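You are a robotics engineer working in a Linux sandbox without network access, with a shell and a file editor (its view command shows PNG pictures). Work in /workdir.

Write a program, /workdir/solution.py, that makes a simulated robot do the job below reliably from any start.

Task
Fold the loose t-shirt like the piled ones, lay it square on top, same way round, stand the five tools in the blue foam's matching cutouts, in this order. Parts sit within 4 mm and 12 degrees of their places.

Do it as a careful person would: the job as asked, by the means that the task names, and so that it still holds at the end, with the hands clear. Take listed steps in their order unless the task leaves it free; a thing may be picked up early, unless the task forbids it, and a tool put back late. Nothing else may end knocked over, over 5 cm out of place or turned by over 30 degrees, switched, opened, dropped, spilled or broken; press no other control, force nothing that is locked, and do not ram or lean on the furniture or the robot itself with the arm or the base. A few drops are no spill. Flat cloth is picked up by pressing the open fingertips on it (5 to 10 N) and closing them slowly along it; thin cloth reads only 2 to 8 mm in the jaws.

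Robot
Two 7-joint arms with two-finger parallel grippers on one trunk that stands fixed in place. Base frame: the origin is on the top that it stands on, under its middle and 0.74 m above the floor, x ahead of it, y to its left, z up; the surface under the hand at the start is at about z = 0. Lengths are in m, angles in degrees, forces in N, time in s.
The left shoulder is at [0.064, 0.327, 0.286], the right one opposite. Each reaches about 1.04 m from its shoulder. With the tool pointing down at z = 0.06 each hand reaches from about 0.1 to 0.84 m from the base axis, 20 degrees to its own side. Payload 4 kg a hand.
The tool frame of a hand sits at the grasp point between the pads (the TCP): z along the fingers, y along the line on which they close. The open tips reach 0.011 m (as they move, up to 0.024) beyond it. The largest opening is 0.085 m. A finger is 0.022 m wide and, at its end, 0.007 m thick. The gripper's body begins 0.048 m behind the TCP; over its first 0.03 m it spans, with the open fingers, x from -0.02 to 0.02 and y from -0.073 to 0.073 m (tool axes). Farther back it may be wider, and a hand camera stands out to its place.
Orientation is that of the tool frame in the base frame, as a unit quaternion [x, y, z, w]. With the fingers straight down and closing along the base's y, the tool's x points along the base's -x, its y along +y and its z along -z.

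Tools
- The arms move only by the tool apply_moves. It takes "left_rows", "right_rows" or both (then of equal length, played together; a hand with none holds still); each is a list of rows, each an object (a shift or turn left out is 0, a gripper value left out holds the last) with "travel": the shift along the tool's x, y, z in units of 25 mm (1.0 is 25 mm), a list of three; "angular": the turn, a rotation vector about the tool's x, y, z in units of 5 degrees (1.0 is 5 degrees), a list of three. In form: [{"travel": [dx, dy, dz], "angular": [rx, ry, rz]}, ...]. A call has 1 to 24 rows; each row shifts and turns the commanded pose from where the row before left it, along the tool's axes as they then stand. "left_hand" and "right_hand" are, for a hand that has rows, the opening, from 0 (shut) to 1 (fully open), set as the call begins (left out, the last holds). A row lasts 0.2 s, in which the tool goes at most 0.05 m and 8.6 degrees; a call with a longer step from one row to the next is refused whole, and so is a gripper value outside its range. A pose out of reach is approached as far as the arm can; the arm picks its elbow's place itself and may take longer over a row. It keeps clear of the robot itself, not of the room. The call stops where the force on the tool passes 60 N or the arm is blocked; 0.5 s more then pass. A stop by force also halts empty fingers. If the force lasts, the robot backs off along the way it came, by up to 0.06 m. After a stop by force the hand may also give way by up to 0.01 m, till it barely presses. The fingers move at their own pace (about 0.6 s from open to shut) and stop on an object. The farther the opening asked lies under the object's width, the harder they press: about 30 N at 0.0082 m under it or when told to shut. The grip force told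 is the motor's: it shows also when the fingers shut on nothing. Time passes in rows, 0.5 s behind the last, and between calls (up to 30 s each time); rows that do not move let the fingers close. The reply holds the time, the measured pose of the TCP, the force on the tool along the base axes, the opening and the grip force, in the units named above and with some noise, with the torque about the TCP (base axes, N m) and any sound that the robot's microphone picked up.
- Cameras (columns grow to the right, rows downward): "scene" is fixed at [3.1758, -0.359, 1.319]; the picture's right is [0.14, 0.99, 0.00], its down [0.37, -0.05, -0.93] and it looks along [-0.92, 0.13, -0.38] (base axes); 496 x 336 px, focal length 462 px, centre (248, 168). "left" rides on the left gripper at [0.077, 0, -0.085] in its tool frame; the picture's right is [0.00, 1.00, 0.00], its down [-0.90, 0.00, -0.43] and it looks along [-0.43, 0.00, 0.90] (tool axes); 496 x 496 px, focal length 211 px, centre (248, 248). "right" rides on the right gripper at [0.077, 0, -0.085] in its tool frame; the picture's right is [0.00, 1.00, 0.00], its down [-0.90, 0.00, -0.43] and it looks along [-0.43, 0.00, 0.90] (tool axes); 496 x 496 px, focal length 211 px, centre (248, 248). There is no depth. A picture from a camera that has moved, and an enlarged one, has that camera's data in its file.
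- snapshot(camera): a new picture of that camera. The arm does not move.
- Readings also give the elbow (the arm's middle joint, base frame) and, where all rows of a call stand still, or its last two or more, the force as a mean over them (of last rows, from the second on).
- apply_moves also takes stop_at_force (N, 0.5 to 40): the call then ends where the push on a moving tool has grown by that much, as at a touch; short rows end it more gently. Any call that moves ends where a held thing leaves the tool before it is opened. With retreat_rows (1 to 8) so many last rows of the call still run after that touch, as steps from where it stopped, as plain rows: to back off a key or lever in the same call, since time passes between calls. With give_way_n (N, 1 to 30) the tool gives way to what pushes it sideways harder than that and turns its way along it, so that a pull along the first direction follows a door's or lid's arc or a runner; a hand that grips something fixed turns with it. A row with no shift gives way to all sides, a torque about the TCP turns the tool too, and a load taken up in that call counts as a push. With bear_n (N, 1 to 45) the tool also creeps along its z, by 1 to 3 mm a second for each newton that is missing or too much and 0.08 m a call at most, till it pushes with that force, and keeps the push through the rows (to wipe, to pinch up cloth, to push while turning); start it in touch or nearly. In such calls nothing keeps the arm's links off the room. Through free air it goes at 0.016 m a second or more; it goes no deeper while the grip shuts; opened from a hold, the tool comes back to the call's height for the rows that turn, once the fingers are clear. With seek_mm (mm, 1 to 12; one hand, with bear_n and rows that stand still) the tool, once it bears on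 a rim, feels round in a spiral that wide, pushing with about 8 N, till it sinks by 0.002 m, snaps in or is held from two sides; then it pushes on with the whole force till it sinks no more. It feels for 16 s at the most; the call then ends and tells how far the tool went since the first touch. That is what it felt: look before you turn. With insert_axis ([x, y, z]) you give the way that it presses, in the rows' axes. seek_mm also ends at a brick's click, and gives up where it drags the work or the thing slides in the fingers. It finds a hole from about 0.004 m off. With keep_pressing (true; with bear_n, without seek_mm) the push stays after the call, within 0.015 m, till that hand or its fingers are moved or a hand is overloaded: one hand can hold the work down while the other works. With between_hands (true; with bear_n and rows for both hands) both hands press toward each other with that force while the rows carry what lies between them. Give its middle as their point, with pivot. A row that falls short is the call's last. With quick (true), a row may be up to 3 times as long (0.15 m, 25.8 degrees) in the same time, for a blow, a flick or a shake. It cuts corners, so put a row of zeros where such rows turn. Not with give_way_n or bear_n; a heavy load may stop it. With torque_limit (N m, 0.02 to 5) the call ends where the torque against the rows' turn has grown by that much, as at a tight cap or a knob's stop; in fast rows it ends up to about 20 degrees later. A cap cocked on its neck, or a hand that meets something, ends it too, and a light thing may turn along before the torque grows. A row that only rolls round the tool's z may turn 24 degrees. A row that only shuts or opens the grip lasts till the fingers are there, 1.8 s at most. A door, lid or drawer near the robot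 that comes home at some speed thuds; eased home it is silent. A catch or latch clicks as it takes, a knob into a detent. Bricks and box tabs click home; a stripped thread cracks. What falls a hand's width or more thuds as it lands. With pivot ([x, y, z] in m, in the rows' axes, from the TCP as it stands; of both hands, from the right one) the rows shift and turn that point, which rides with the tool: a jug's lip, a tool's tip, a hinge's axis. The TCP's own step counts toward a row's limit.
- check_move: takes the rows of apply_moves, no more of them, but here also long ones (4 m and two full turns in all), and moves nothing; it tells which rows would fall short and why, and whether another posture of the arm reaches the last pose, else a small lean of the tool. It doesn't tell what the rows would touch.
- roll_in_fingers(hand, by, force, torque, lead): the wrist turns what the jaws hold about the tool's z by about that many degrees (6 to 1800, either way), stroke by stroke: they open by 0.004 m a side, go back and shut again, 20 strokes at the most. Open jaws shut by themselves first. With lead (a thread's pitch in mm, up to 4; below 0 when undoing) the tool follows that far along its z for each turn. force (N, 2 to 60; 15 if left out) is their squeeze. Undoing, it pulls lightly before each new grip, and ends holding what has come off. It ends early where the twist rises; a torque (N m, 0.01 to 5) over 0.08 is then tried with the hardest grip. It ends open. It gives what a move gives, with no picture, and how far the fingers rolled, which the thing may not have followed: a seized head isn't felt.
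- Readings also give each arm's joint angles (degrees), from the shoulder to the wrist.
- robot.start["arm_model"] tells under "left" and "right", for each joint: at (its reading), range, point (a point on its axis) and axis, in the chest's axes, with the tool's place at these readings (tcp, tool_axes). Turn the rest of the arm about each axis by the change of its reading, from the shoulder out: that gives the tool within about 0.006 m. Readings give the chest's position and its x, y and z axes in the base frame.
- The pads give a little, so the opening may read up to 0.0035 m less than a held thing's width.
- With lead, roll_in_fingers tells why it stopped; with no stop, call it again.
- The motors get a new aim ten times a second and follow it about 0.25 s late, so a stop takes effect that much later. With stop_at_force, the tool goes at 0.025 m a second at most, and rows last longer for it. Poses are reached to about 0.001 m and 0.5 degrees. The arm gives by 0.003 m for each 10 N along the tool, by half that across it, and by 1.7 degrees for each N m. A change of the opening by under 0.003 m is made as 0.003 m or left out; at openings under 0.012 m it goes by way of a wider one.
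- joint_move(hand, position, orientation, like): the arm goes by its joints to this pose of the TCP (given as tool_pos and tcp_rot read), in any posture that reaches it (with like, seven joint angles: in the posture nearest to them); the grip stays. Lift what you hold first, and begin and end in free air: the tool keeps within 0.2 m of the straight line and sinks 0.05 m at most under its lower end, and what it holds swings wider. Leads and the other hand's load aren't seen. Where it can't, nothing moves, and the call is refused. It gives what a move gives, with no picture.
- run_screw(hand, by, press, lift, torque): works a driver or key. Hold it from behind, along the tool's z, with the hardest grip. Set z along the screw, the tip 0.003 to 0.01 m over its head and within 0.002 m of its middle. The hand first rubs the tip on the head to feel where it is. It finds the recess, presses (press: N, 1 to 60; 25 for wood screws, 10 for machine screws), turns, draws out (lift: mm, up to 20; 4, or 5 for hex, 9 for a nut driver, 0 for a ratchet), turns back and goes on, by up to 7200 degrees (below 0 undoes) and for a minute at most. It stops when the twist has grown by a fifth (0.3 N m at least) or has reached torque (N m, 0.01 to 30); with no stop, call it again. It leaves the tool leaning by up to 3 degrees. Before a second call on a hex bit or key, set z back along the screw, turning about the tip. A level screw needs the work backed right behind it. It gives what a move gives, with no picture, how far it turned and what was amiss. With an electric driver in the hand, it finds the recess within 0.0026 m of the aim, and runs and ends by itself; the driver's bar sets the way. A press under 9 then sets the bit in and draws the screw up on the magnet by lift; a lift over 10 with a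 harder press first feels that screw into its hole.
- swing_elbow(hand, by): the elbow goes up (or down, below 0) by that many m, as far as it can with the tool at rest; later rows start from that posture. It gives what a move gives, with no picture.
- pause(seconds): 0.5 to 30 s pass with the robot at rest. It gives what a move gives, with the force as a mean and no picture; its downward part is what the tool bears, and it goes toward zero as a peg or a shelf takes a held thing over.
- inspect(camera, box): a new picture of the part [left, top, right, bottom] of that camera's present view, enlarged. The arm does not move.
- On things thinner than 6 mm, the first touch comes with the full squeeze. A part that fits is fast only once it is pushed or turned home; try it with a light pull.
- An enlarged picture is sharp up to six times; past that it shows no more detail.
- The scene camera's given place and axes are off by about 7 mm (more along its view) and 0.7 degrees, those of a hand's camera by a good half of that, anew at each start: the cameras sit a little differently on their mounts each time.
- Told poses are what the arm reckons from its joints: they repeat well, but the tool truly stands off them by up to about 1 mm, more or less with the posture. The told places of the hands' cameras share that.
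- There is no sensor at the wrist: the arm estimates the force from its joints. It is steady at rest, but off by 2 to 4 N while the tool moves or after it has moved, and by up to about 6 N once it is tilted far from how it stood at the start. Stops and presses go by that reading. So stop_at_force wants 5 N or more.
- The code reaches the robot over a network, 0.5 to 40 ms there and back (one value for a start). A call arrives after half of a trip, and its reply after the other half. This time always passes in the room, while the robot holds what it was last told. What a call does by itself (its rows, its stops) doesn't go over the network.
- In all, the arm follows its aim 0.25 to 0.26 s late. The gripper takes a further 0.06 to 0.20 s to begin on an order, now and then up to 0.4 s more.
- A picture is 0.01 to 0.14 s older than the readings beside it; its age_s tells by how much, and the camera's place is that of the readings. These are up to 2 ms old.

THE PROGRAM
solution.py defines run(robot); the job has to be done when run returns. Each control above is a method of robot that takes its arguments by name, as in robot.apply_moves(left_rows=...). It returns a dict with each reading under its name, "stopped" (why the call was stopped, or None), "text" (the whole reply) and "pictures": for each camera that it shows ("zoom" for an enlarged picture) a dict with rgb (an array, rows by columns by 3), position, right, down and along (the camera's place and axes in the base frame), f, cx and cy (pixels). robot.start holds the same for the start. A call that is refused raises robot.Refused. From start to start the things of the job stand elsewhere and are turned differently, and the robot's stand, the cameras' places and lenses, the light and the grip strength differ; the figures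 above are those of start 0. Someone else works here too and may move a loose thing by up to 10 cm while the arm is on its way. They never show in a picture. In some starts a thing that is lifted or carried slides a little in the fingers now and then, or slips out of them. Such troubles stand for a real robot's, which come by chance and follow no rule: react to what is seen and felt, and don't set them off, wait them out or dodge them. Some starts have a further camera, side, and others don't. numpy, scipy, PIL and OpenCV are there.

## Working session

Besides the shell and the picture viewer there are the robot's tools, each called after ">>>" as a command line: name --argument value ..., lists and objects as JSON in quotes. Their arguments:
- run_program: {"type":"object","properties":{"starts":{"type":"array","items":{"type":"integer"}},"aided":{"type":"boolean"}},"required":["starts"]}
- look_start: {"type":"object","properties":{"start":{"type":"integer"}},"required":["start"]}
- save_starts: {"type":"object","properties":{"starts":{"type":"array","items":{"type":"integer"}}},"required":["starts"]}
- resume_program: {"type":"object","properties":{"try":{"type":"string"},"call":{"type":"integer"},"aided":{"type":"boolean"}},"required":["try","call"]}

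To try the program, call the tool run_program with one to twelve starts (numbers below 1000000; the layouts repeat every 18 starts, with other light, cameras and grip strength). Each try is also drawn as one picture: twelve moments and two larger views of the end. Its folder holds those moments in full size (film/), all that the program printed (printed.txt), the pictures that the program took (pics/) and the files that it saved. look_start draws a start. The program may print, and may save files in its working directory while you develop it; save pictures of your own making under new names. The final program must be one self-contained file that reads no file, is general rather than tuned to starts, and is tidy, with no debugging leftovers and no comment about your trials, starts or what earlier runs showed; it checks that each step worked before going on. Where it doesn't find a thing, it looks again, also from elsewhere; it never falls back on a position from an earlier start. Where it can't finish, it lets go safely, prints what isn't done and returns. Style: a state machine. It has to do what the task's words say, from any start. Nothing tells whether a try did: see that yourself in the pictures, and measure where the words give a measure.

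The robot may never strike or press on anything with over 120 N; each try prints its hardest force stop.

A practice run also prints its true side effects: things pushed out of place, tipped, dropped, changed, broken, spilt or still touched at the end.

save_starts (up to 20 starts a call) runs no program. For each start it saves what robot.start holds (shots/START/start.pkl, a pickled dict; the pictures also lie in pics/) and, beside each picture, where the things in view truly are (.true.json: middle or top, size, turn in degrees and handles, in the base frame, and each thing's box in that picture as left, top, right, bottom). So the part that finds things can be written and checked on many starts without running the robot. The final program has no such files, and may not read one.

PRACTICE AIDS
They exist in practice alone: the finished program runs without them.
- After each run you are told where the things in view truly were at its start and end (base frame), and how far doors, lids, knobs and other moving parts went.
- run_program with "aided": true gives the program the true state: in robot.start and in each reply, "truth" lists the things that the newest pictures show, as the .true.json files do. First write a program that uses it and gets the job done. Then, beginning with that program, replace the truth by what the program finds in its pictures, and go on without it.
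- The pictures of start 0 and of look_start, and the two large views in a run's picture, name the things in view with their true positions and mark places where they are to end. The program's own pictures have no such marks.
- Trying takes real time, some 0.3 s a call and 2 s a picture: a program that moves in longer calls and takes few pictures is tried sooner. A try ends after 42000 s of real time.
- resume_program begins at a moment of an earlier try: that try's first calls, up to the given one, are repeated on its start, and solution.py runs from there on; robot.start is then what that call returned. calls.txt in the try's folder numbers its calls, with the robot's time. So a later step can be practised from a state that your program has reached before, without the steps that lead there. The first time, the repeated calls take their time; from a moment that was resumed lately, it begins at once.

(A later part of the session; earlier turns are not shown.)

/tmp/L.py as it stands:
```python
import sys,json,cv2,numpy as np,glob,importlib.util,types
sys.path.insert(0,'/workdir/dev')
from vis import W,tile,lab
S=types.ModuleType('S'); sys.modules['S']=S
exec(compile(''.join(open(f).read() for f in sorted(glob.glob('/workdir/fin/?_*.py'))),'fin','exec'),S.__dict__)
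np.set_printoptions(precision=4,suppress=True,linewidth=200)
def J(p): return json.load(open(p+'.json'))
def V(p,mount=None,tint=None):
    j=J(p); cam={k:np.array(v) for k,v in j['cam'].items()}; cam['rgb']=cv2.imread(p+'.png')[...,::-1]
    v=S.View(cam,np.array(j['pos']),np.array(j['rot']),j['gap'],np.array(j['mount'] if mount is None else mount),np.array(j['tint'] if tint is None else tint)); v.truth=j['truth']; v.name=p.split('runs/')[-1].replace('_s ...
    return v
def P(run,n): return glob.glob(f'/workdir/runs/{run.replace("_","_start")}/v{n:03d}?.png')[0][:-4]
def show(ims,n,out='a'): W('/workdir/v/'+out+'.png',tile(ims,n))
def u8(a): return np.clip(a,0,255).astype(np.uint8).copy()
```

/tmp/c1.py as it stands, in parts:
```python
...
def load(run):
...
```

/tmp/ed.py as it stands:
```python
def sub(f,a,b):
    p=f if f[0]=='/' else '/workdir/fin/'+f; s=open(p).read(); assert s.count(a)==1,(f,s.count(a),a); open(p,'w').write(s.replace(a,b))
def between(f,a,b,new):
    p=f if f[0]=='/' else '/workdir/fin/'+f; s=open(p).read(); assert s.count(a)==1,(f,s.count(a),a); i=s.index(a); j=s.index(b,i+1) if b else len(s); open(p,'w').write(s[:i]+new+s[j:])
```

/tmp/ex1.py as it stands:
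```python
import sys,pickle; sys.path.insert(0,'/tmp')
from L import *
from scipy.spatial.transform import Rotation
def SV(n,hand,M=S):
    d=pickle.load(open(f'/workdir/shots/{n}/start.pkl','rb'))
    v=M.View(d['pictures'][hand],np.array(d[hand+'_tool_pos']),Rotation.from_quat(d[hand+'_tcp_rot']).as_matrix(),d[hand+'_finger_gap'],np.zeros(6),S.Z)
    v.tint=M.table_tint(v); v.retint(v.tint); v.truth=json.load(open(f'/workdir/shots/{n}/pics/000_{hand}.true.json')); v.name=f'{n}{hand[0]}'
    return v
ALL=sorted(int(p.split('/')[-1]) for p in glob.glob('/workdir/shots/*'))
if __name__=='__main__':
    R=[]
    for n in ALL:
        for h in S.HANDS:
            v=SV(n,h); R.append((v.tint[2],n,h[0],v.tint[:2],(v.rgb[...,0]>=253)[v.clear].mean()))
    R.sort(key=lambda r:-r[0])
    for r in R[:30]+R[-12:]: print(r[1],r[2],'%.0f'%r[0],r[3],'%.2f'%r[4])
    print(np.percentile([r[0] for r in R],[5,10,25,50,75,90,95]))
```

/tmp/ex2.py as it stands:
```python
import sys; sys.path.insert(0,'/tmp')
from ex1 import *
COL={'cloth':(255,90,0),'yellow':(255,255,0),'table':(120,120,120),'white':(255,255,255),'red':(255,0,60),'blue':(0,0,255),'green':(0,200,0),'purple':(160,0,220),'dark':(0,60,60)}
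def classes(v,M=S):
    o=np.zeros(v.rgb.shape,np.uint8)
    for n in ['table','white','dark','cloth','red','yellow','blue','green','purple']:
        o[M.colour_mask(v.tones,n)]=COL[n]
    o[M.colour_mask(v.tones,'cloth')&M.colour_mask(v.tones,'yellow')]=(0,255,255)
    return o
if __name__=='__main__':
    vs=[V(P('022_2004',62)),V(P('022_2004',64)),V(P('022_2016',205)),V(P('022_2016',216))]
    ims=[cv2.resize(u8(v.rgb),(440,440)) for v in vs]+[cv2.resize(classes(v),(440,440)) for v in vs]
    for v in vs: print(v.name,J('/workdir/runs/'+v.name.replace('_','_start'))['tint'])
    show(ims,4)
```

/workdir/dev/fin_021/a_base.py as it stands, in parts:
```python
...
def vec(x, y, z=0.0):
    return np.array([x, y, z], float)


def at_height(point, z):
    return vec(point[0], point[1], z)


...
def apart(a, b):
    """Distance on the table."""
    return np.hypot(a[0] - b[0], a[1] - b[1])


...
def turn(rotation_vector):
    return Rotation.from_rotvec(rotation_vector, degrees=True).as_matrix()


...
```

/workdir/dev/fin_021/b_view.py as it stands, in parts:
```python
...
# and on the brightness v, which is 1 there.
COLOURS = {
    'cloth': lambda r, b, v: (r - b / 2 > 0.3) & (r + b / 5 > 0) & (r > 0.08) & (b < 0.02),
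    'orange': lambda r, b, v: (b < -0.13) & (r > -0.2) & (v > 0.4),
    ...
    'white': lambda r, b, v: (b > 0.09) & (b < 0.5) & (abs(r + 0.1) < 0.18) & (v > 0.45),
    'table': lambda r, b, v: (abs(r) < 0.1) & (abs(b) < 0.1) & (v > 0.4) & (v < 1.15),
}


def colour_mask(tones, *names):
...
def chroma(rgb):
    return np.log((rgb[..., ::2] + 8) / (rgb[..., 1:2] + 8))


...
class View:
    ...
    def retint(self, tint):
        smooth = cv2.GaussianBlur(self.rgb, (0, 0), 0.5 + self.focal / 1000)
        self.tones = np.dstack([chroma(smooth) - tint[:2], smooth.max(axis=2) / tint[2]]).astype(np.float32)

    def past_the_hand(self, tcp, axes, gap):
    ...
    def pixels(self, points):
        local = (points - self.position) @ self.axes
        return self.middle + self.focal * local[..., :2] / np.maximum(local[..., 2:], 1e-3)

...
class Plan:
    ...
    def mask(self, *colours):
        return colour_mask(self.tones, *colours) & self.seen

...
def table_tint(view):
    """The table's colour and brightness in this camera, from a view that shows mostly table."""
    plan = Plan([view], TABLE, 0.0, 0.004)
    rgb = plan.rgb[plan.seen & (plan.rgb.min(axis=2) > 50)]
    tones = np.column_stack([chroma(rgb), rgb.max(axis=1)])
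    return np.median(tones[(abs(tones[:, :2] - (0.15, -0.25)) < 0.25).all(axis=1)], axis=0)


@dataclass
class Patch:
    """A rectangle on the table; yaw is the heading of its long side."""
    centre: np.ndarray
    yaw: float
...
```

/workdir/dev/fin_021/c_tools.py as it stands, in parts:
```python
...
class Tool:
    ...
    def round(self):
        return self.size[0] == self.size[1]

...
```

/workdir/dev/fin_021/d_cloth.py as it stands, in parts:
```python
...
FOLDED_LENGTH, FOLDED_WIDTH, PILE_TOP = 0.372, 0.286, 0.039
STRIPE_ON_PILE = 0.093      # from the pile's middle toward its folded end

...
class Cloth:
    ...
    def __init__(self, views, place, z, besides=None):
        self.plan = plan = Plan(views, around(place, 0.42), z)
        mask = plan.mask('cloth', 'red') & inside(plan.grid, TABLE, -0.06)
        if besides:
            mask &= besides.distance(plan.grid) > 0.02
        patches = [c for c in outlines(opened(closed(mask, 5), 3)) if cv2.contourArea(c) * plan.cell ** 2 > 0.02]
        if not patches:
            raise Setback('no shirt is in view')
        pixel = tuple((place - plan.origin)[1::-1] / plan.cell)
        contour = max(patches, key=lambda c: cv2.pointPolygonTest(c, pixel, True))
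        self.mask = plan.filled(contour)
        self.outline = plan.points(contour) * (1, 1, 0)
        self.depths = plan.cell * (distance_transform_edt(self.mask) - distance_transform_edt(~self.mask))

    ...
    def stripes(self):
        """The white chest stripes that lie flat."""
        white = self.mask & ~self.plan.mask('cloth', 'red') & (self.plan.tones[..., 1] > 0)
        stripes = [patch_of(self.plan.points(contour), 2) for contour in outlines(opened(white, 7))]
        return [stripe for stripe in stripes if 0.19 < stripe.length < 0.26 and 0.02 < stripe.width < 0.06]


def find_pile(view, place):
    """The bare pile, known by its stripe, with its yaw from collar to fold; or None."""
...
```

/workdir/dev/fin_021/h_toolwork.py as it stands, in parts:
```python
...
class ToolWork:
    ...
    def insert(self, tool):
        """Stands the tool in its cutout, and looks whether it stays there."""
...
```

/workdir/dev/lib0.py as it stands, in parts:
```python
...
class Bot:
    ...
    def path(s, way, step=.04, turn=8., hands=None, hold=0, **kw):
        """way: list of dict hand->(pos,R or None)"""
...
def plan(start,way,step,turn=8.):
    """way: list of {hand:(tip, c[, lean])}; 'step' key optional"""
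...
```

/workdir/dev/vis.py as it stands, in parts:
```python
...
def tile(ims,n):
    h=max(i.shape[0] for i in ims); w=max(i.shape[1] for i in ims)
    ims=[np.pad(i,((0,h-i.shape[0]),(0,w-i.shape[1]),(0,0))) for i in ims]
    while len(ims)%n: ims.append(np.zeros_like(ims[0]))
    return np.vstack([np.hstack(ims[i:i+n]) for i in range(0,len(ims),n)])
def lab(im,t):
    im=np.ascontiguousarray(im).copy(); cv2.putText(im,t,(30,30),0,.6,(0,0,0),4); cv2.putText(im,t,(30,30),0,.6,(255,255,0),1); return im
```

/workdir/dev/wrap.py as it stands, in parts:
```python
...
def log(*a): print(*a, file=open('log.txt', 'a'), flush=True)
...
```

```bash
cd /workdir; cat > /tmp/ex3.py <<'E'
import sys,pickle; sys.path.insert(0,'/tmp')
from ex1 import *
rng=np.random.default_rng(0)
def samp(v,pts):
    px=v.pixels(pts); H,Wd=v.clear.shape; ok=(px>2).all(1)&(px[:,0]<Wd-3)&(px[:,1]<H-3)&(((pts-v.position)@v.axes[:,2])>0.05)
    px=np.round(px[ok]).astype(int); px=px[v.clear[px[:,1],px[:,0]]]
    return px
out={'cloth':[],'padlock':[],'table':[],'level':[]}
def do(v,tint,truth):
    sm=cv2.GaussianBlur(v.rgb,(0,0),0.5+v.focal/1000)
    def add(k,pts):
        px=samp(v,pts)
        if len(px): out[k].append(np.column_stack([sm[px[:,1],px[:,0]],np.tile(tint,(len(px),1))]))
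    sl=sorted([t for t in truth if t['name'].startswith('folded')],key=lambda t:-t['centre'][2])
    if sl and v.state in ('survey','fetch_pile','calibrate','start'):
        t=sl[0]; l=rng.uniform(-1,1,(150,3))*[.12,.17,0]; l=l[abs(abs(l[:,1])-.093)>.035]
        add('cloth',S.at_height(t['centre'],.039)+l@S.turn(S.Z*t['yaw']).T)
    for t in truth:
        if 'padlock' in t['name'] and t['tilt']<3 and v.state in('survey','park_tools','stand_tools') and np.linalg.norm(v.position-t['centre'])<.42 and S.apart(v.position,t['centre'])<.15 and v.gap>.05:
            l=rng.uniform(-1,1,(60,3))*[.015,.008,0]; l=l[abs(l[:,1])>.006]
            add('padlock',S.at_height(t['centre'],t['centre'][2]+.006)+l@S.turn(S.Z*t['yaw']).T)
    if v.state in ('survey','start','calibrate'):
        p=rng.uniform([-.1,-.37,0],[.58,.97,0],(300,3)); ok=np.ones(len(p),bool)
        for t in truth:
            r=.42 if t['name']=='crew t-shirt' else .27 if 'folded' in t['name'] else .16
            ok&=np.hypot(*(p[:,:2]-t['centre'][:2]).T)>r
        ok&=p[:,0]>.2
        add('table',p[ok])
for d in sorted(glob.glob('/workdir/runs/019_start*')+glob.glob('/workdir/runs/02[012]_start*')):
    for f in sorted(glob.glob(d+'/v*.json')):
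        j=json.load(open(f))
        if j['tint'][2]<2 or j['state'] not in ('survey','fetch_pile','park_tools'): continue
        if j['tint'][2]<215 and rng.random()>.2: continue
        v=V(f[:-5]); do(v,j['tint'],j['truth'])
for n in ALL:
    for h in S.HANDS:
        v=SV(n,h); v.state='start'
        tr=[dict(t,centre=t.get('centre',t.get('middle'))) for t in v.truth['things']]
        do(v,v.tint,tr)
out={k:np.vstack(x) for k,x in out.items() if x}; pickle.dump(out,open('/tmp/cols.pkl','wb')); print({k:len(x) for k,x in out.items()})
E
time python3 /tmp/ex3.py
cat > /tmp/ex4.py <<'E'
import sys,pickle; sys.path.insert(0,'/tmp')
from L import *
o=pickle.load(open('/tmp/cols.pkl','rb')); C={'cloth':(255,90,0),'padlock':(255,255,0),'table':(120,160,255)}
def plot(fx,fy,xr,yr,sel,t):
    im=np.zeros((560,560,3),np.uint8)
    for g in np.linspace(0,1,11):
        k=int(g*559); im[k]=40; im[:,k]=40
        cv2.putText(im,'%.3g'%(xr[0]+g*(xr[1]-xr[0])),(k,555),0,.35,(255,255,255)); cv2.putText(im,'%.3g'%(yr[0]+g*(yr[1]-yr[0])),(0,559-k),0,.35,(255,255,255))
    for k in ('table','cloth','padlock'):
        a=o[k]; a=a[sel(a)]; x=((fx(a)-xr[0])/(xr[1]-xr[0])*559).astype(int); y=559-((fy(a)-yr[0])/(yr[1]-yr[0])*559).astype(int); ok=(x>=0)&(x<559)&(y>=0)&(y<559)
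        im[y[ok],x[ok]]=C[k]
        if k=='padlock': im[y[ok]+1,x[ok]]=C[k]; im[y[ok],x[ok]+1]=C[k]
    return lab(im,t)
r=lambda a:np.log((a[:,0]+8)/(a[:,1]+8))-a[:,3]; b=lambda a:np.log((a[:,2]+8)/(a[:,1]+8))-a[:,4]
show([plot(r,b,(-.5,1),(-1.6,.4),lambda a:a[:,0]<245,'unclipped r,b'),plot(r,b,(-.5,1),(-1.6,.4),lambda a:a[:,0]>=245,'clipped r,b'),plot(lambda a:a[:,1],lambda a:a[:,2],(55,255),(0,250),lambda a:a[:,0]>=245,'clipped G,B')],3)
E
python3 /tmp/ex4.py
```

```text
Traceback (most recent call last):
  File "/tmp/ex3.py", line 34, in <module>
    v=V(f[:-5]); do(v,j['tint'],j['truth'])
                 ~~^^^^^^^^^^^^^^^^^^^^^^^^
  File "/tmp/ex3.py", line 19, in do
    if 'padlock' in t['name'] and t['tilt']<3 and v.state in('survey','park_tools','stand_tools') and np.linalg.norm(v.position-t['centre'])<.42 and S.apart(v.position,t['centre'])<.15 and v.gap>.05:
                                                                                                                                                                                             ^^^^^
AttributeError: 'View' object has no attribute 'gap'

real	0m0.598s
user	0m0.721s
sys	0m0.069s
Traceback (most recent call last):
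  File "/tmp/ex4.py", line 3, in <module>
    o=pickle.load(open('/tmp/cols.pkl','rb')); C={'cloth':(255,90,0),'padlock':(255,255,0),'table':(120,160,255)}
                  ~~~~^^^^^^^^^^^^^^^^^^^^^^
FileNotFoundError: [Errno 2] No such file or directory: '/tmp/cols.pkl'
```

View /workdir/v/a.png

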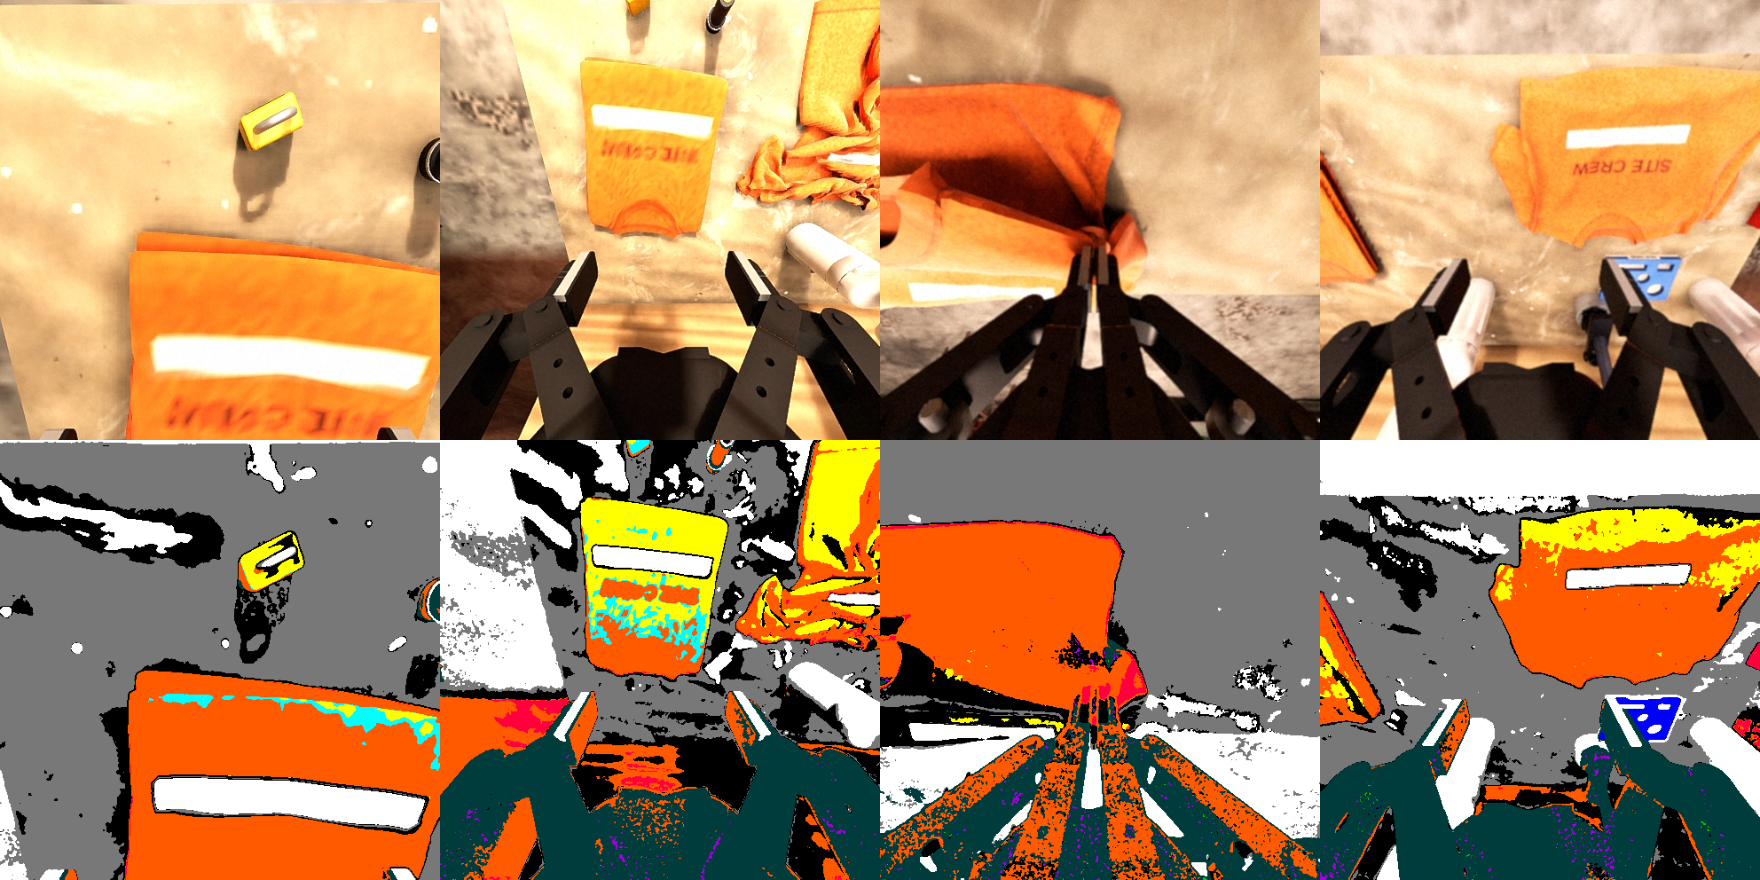

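```bash
cd /workdir; sed -i 's/ and v.gap>.05:/:/' /tmp/ex3.py; time python3 /tmp/ex3.py && python3 /tmp/ex4.py
```

```text
{'cloth': 8956, 'padlock': 1582, 'table': 1945}
real	0m24.133s
user	0m21.915s
sys	0m1.331s
```

View /workdir/v/a.png

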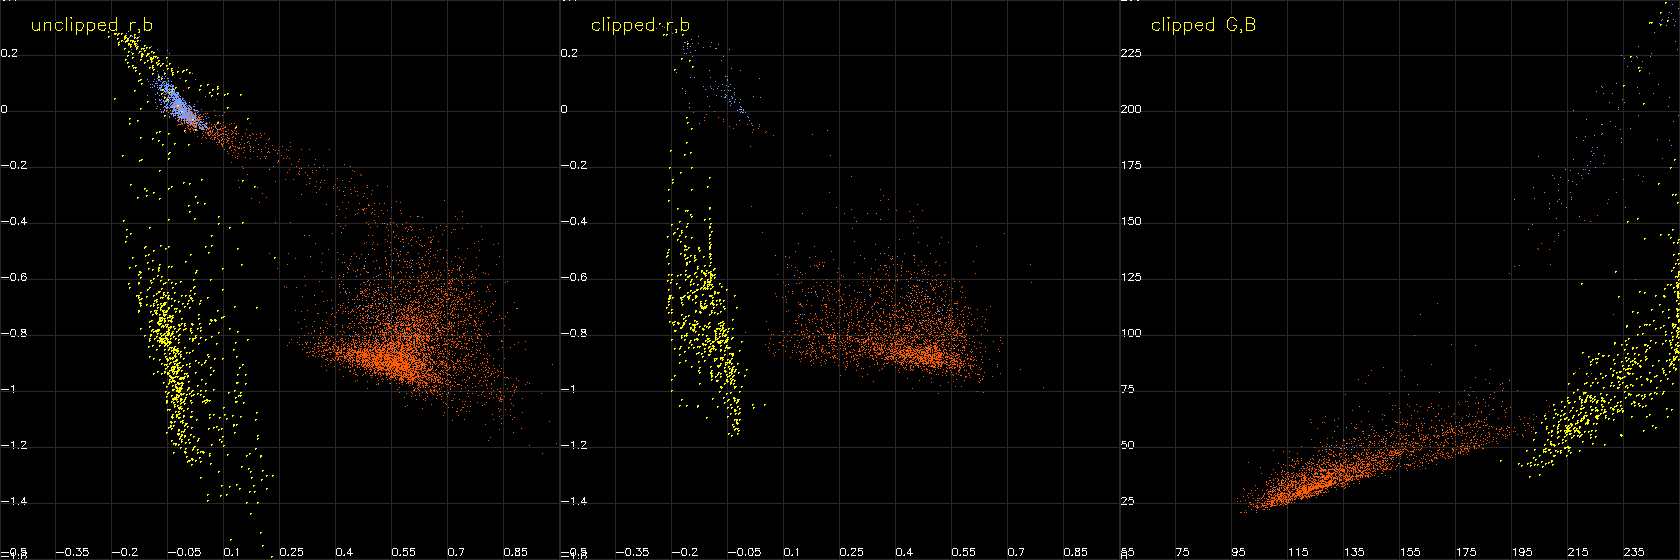

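```bash
cd /workdir; cp -r fin dev/fin_022; python3 - <<'E'
import sys; sys.path.insert(0,'/tmp')
from ed import *
sub('b_view.py',"""        self.tones = np.dstack([chroma(smooth) - tint[:2], smooth.max(axis=2) / tint[2]]).astype(np.float32)
""","""        r, b = np.moveaxis(chroma(smooth) - tint[:2], -1, 0)
        glaring = (smooth[..., 0] > 245) & (r > 0.03) & (b < -0.3)      # orange with more red than the camera can take
        self.tones = np.dstack([np.maximum(r, np.where(glaring, 0.35, r)), b, smooth.max(axis=2) / tint[2]]).astype(np.float32)
""")
sub('b_view.py',"""        self.tones = np.dstack([np.maximum(r, np.where(glaring, 0.35, r)), b, smooth.max(axis=2) / tint[2]]).astype(np.float32)
""","""        r[glaring] = np.maximum(r[glaring], 0.35)
        self.tones = np.dstack([r, b, smooth.max(axis=2) / tint[2]]).astype(np.float32)
""")
sub('d_cloth.py',"plan.mask('cloth', 'red') & inside","plan.mask(*CLOTH_COLOURS) & inside")
sub('d_cloth.py',"~self.plan.mask('cloth', 'red')","~self.plan.mask(*CLOTH_COLOURS)")
sub('d_cloth.py',"STRIPE_ON_PILE = 0.093 ","CLOTH_COLOURS = ('cloth', 'red', 'yellow')      # deep shade reddens it, glare yellows it\nSTRIPE_ON_PILE = 0.093 ")
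E
cat > /tmp/ex5.py <<'E'
import sys; sys.path.insert(0,'/tmp')
from ex2 import *
vs=[V(P('022_2004',62)),V(P('022_2004',64)),V(P('022_2016',205)),V(P('022_2016',216)),SV(2004,'left'),SV(3019,'right'),SV(97,'right'),SV(3054,'right')]
show([cv2.resize(u8(v.rgb),(400,400)) for v in vs[4:]]+[cv2.resize(classes(v),(400,400)) for v in vs[4:]+vs[:4]],4)
print(S.find_pile(vs[1],S.vec(.25,.73)))
E
python3 /tmp/ex5.py
```

```text
Patch(centre=array([0.2552, 0.7521, 0.    ]), yaw=np.float64(-4.955451965332031), length=0.372, width=0.286, corner=0.0)
```

View /workdir/v/a.png

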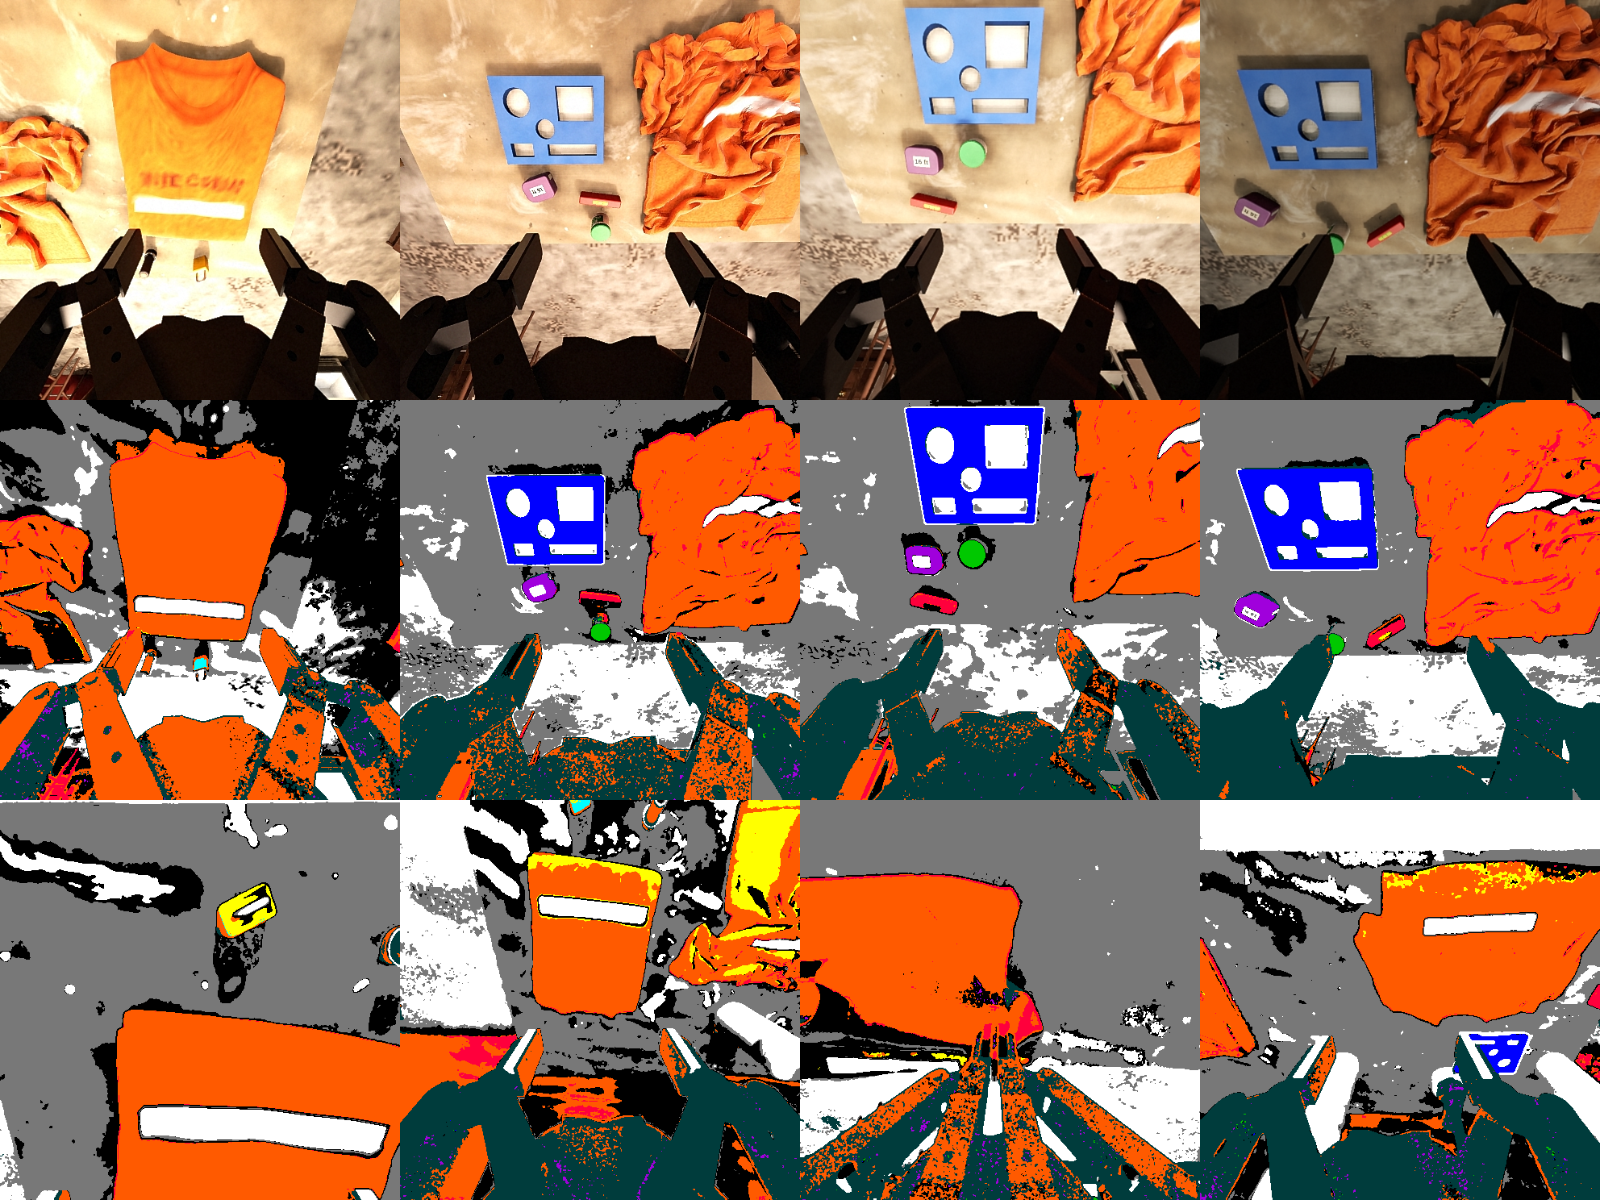

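```bash
cd /workdir; cat > /tmp/ex6.py <<'E'
import sys; sys.path.insert(0,'/tmp')
from ex2 import *
def pr(v,pts):
    sm=cv2.GaussianBlur(v.rgb,(0,0),1.5); t=np.array(v.tint if hasattr(v,'tint') else J('/workdir/runs/'+v.name.replace('_','_start'))['tint']); print(v.name,t)
    for x,y in pts:
        x,y=int(x*v.rgb.shape[1]/400),int(y*v.rgb.shape[0]/400); print('  ',x,y,sm[y,x].round(),S.chroma(sm[y,x])-t[:2])
pr(V(P('022_2016',216)),[(350,76),(380,80),(300,70),(250,72),(300,90),(340,55),(100,60),(60,150)])
pr(V(P('022_2016',205)),[(10,205),(30,215),(60,230),(120,243),(100,240)])
pr(V(P('022_2004',64)),[(350,50),(380,30),(200,65),(280,50),(60,30),(290,120)])
pr(SV(2004,'left'),[(70,245),(60,235),(330,50),(350,150),(200,45),(150,30)])
v=V(P('022_2016',216)); show([cv2.resize(u8(v.rgb[:250,200:]),None,fx=3,fy=3),cv2.resize(classes(v)[:250,200:],None,fx=3,fy=3)],2)
E
python3 /tmp/ex6.py
```

```text
022_2016/v216l [  0.2102  -0.2857 231.9219]
   434 94 [254. 197. 101.] [ 0.0313 -0.3475]
   471 99 [254. 189.  90.] [ 0.0735 -0.4193]
   372 86 [254. 192.  88.] [ 0.0588 -0.4476]
   310 89 [254. 186.  77.] [ 0.0911 -0.5367]
   372 111 [254. 189.  80.] [ 0.0769 -0.5172]
   421 68 [244. 203. 156.] [-0.0321  0.0317]
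   124 74 [254. 223. 175.] [-0.0847  0.0533]
   74 186 [250. 204. 149.] [-0.0123 -0.0106]
022_2016/v205l [  0.2102  -0.2857 231.9219]
   12 254 [254. 118.  54.] [ 0.5222 -0.4278]
   37 266 [254. 192. 111.] [ 0.059  -0.2336]
   74 285 [254. 210. 128.] [-0.0261 -0.1864]
   148 301 [253. 209. 132.] [-0.024  -0.1521]
   124 297 [254. 211. 133.] [-0.0305 -0.1569]
022_2004/v064l [  0.1618  -0.3165 251.9531]
   434 62 [253. 219.  91.] [-0.0218 -0.513 ]
   471 37 [254. 229. 100.] [-0.0596 -0.4686]
   248 80 [254. 209.  64.] [ 0.0287 -0.7891]
   347 62 [254. 248. 196.] [-0.1398  0.0856]
   74 37 [254. 236. 197.] [-0.0916  0.1413]
   359 148 [254. 245. 184.] [-0.1272  0.0405]
2004l [  0.0445  -0.282  254.3398]
   86 303 [253. 247. 142.] [-0.0213 -0.2492]
   74 291 [253. 243. 132.] [-0.0043 -0.2968]
   409 62 [191. 143.  95.] [ 0.2269 -0.1039]
   434 186 [158. 125.  97.] [0.1759 0.0399]
   248 55 [219. 168. 111.] [ 0.2065 -0.1105]
   186 37 [249. 198. 130.] [ 0.1795 -0.1181]
```

View /workdir/v/a.png

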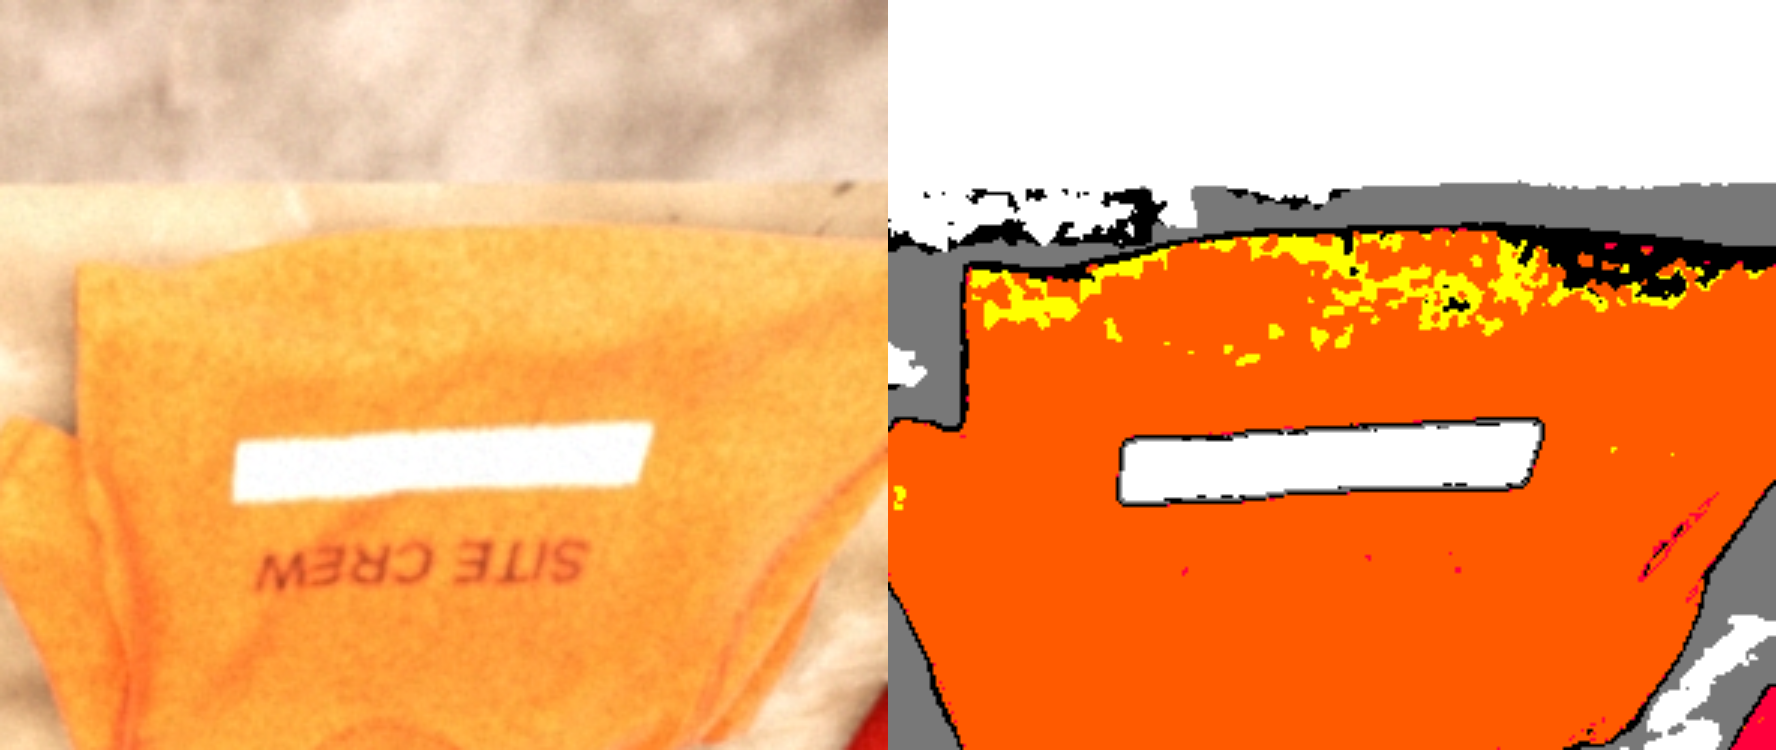

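```bash
cd /workdir; python3 - <<'E'
import sys; sys.path.insert(0,'/tmp')
from ed import *
sub('b_view.py',"""        glaring = (smooth[..., 0] > 245) & (r > 0.03) & (b < -0.3)      # orange with more red than the camera can take
        r[glaring] = np.maximum(r[glaring], 0.35)
""","""        glaring = (smooth[..., 0] > FULL_SCALE) & (b < -0.17) & (r + b / 7 > -0.1)      # orange, with its red cut off
        r[glaring] = np.maximum(r[glaring], 0.3)
""")
sub('b_view.py',"""COLOURS = {
""","""COLOURS = {
""")
sub('b_view.py',"""(v > 0.4) & (v < 1.15),
}
""","""(v > 0.4) & (v < 1.15),
}
FULL_SCALE = 245        # a channel that reads more may be overexposed
""")
between('b_view.py',"    tones = np.column_stack([chroma(rgb), rgb.max(axis=1)])","\n\n@dataclass\nclass Patch","""    rgb = rgb[(abs(chroma(rgb) - (0.15, -0.25)) < 0.25).all(axis=1)]
    light = rgb.max(axis=1)
    faithful = light <= max(FULL_SCALE, np.percentile(light, 10))
    return np.append(np.median(chroma(rgb[faithful]), axis=0), np.median(light))
""")
E
cat > /tmp/ex7.py <<'E'
import sys; sys.path.insert(0,'/tmp')
from ex2 import *
def tints(run):
    d='/workdir/runs/'+run.replace('_','_start'); o={}
    for h in 'lr':
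        f=sorted(glob.glob(d+f'/v*{h}.json'))[0][:-5]; v=V(f); o[h]=S.table_tint(v)
    return o
def V2(run,n):
    p=P(run,n); return V(p,tint=tints(run)[p[-1]])
if __name__=='__main__':
    for d in sorted(glob.glob('/workdir/runs/02[12]_start*')):
        run=d[14:].replace('_start','_'); t=tints(run)
        for h in 'lr':
            old=np.array(J(sorted(glob.glob(d+f'/v*{h}.json'))[1][:-5])['tint'])
            if abs(old-t[h])[:2].max()>.005: print(run,h,old,t[h])
    vs=[V2('022_2004',62),V2('022_2004',64),V2('022_2016',205),V2('022_2016',216),SV(2004,'left'),SV(3019,'right'),SV(349,'left'),SV(2016,'left')]
    show([cv2.resize(u8(v.rgb),(400,400)) for v in vs[4:]]+[cv2.resize(classes(v),(400,400)) for v in vs[4:]+vs[:4]],4)
    print(vs[4].tint,S.find_pile(vs[1],S.vec(.25,.73)))
E
python3 /tmp/ex7.py
```

```text
022_2004 l [  0.1618  -0.3165 251.9531] [  0.2307  -0.3657 251.9531]
022_2016 l [  0.2102  -0.2857 231.9219] [  0.2343  -0.3105 231.9219]
022_2016 r [  0.1521  -0.2049 237.9062] [  0.1683  -0.2344 237.9062]
[  0.225   -0.3644 254.3398] Patch(centre=array([0.2551, 0.7523, 0.    ]), yaw=np.float64(-5.051689147949219), length=0.372, width=0.286, corner=0.0)
```

View /workdir/v/a.png

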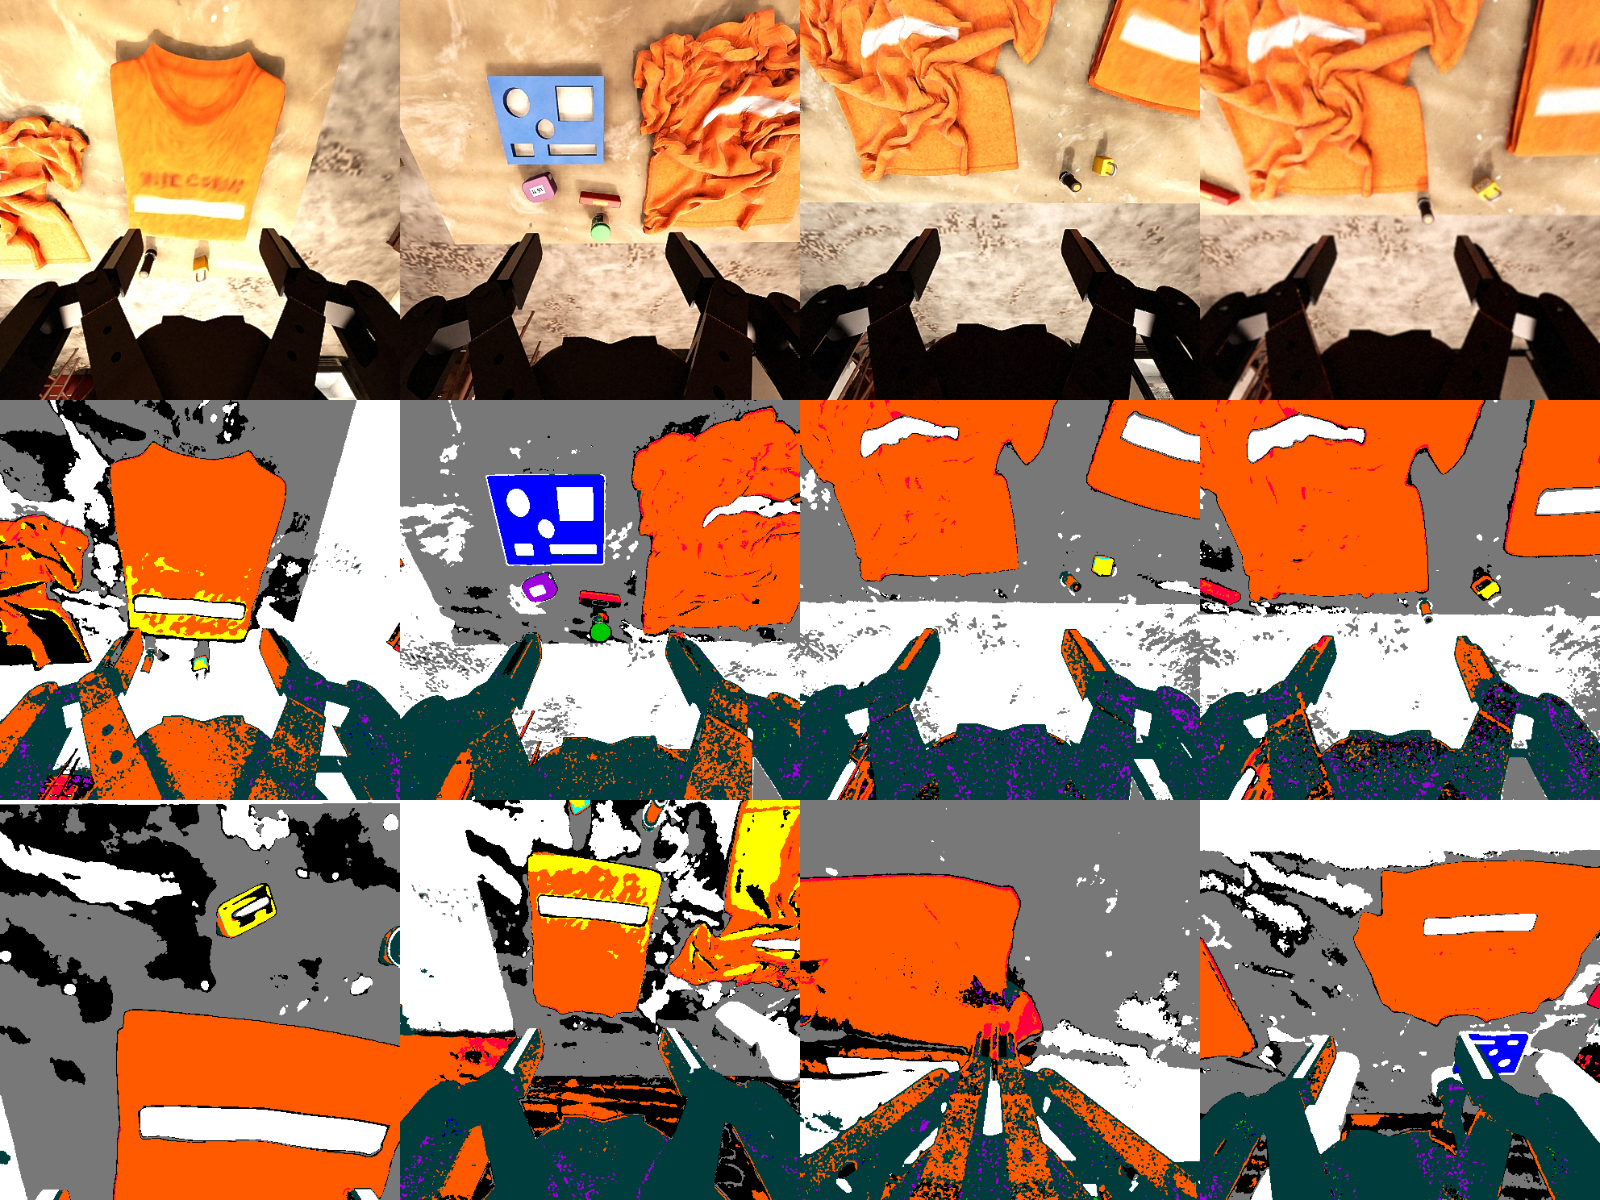

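```bash
cd /workdir; cat >> /tmp/ex4.py <<'E'
show([plot(lambda a:a[:,5],lambda a:a[:,1],(155,255),(155,255),lambda a:(a[:,0]>=245)&(b(a)<-.17),'tint2,G'),plot(lambda a:a[:,5]*np.exp(-a[:,3]),lambda a:a[:,1],(125,225),(155,255),lambda a:(a[:,0]>=245)&(b(a)<-.17),'tableG,G')],3)
E
python3 /tmp/ex4.py; grep -n "spot padlock" runs/022_start2004/log.txt | head
```

```text
39:   spot padlock v062 (array([0.4117, 0.6405, 0.019 ]), 'q', np.float64(0.53), array([-1.,  0.,  0.])) ('err', array([-115.3, -126.5,  -19. ]), np.float64(-33.2), 'tilt', 0)
```

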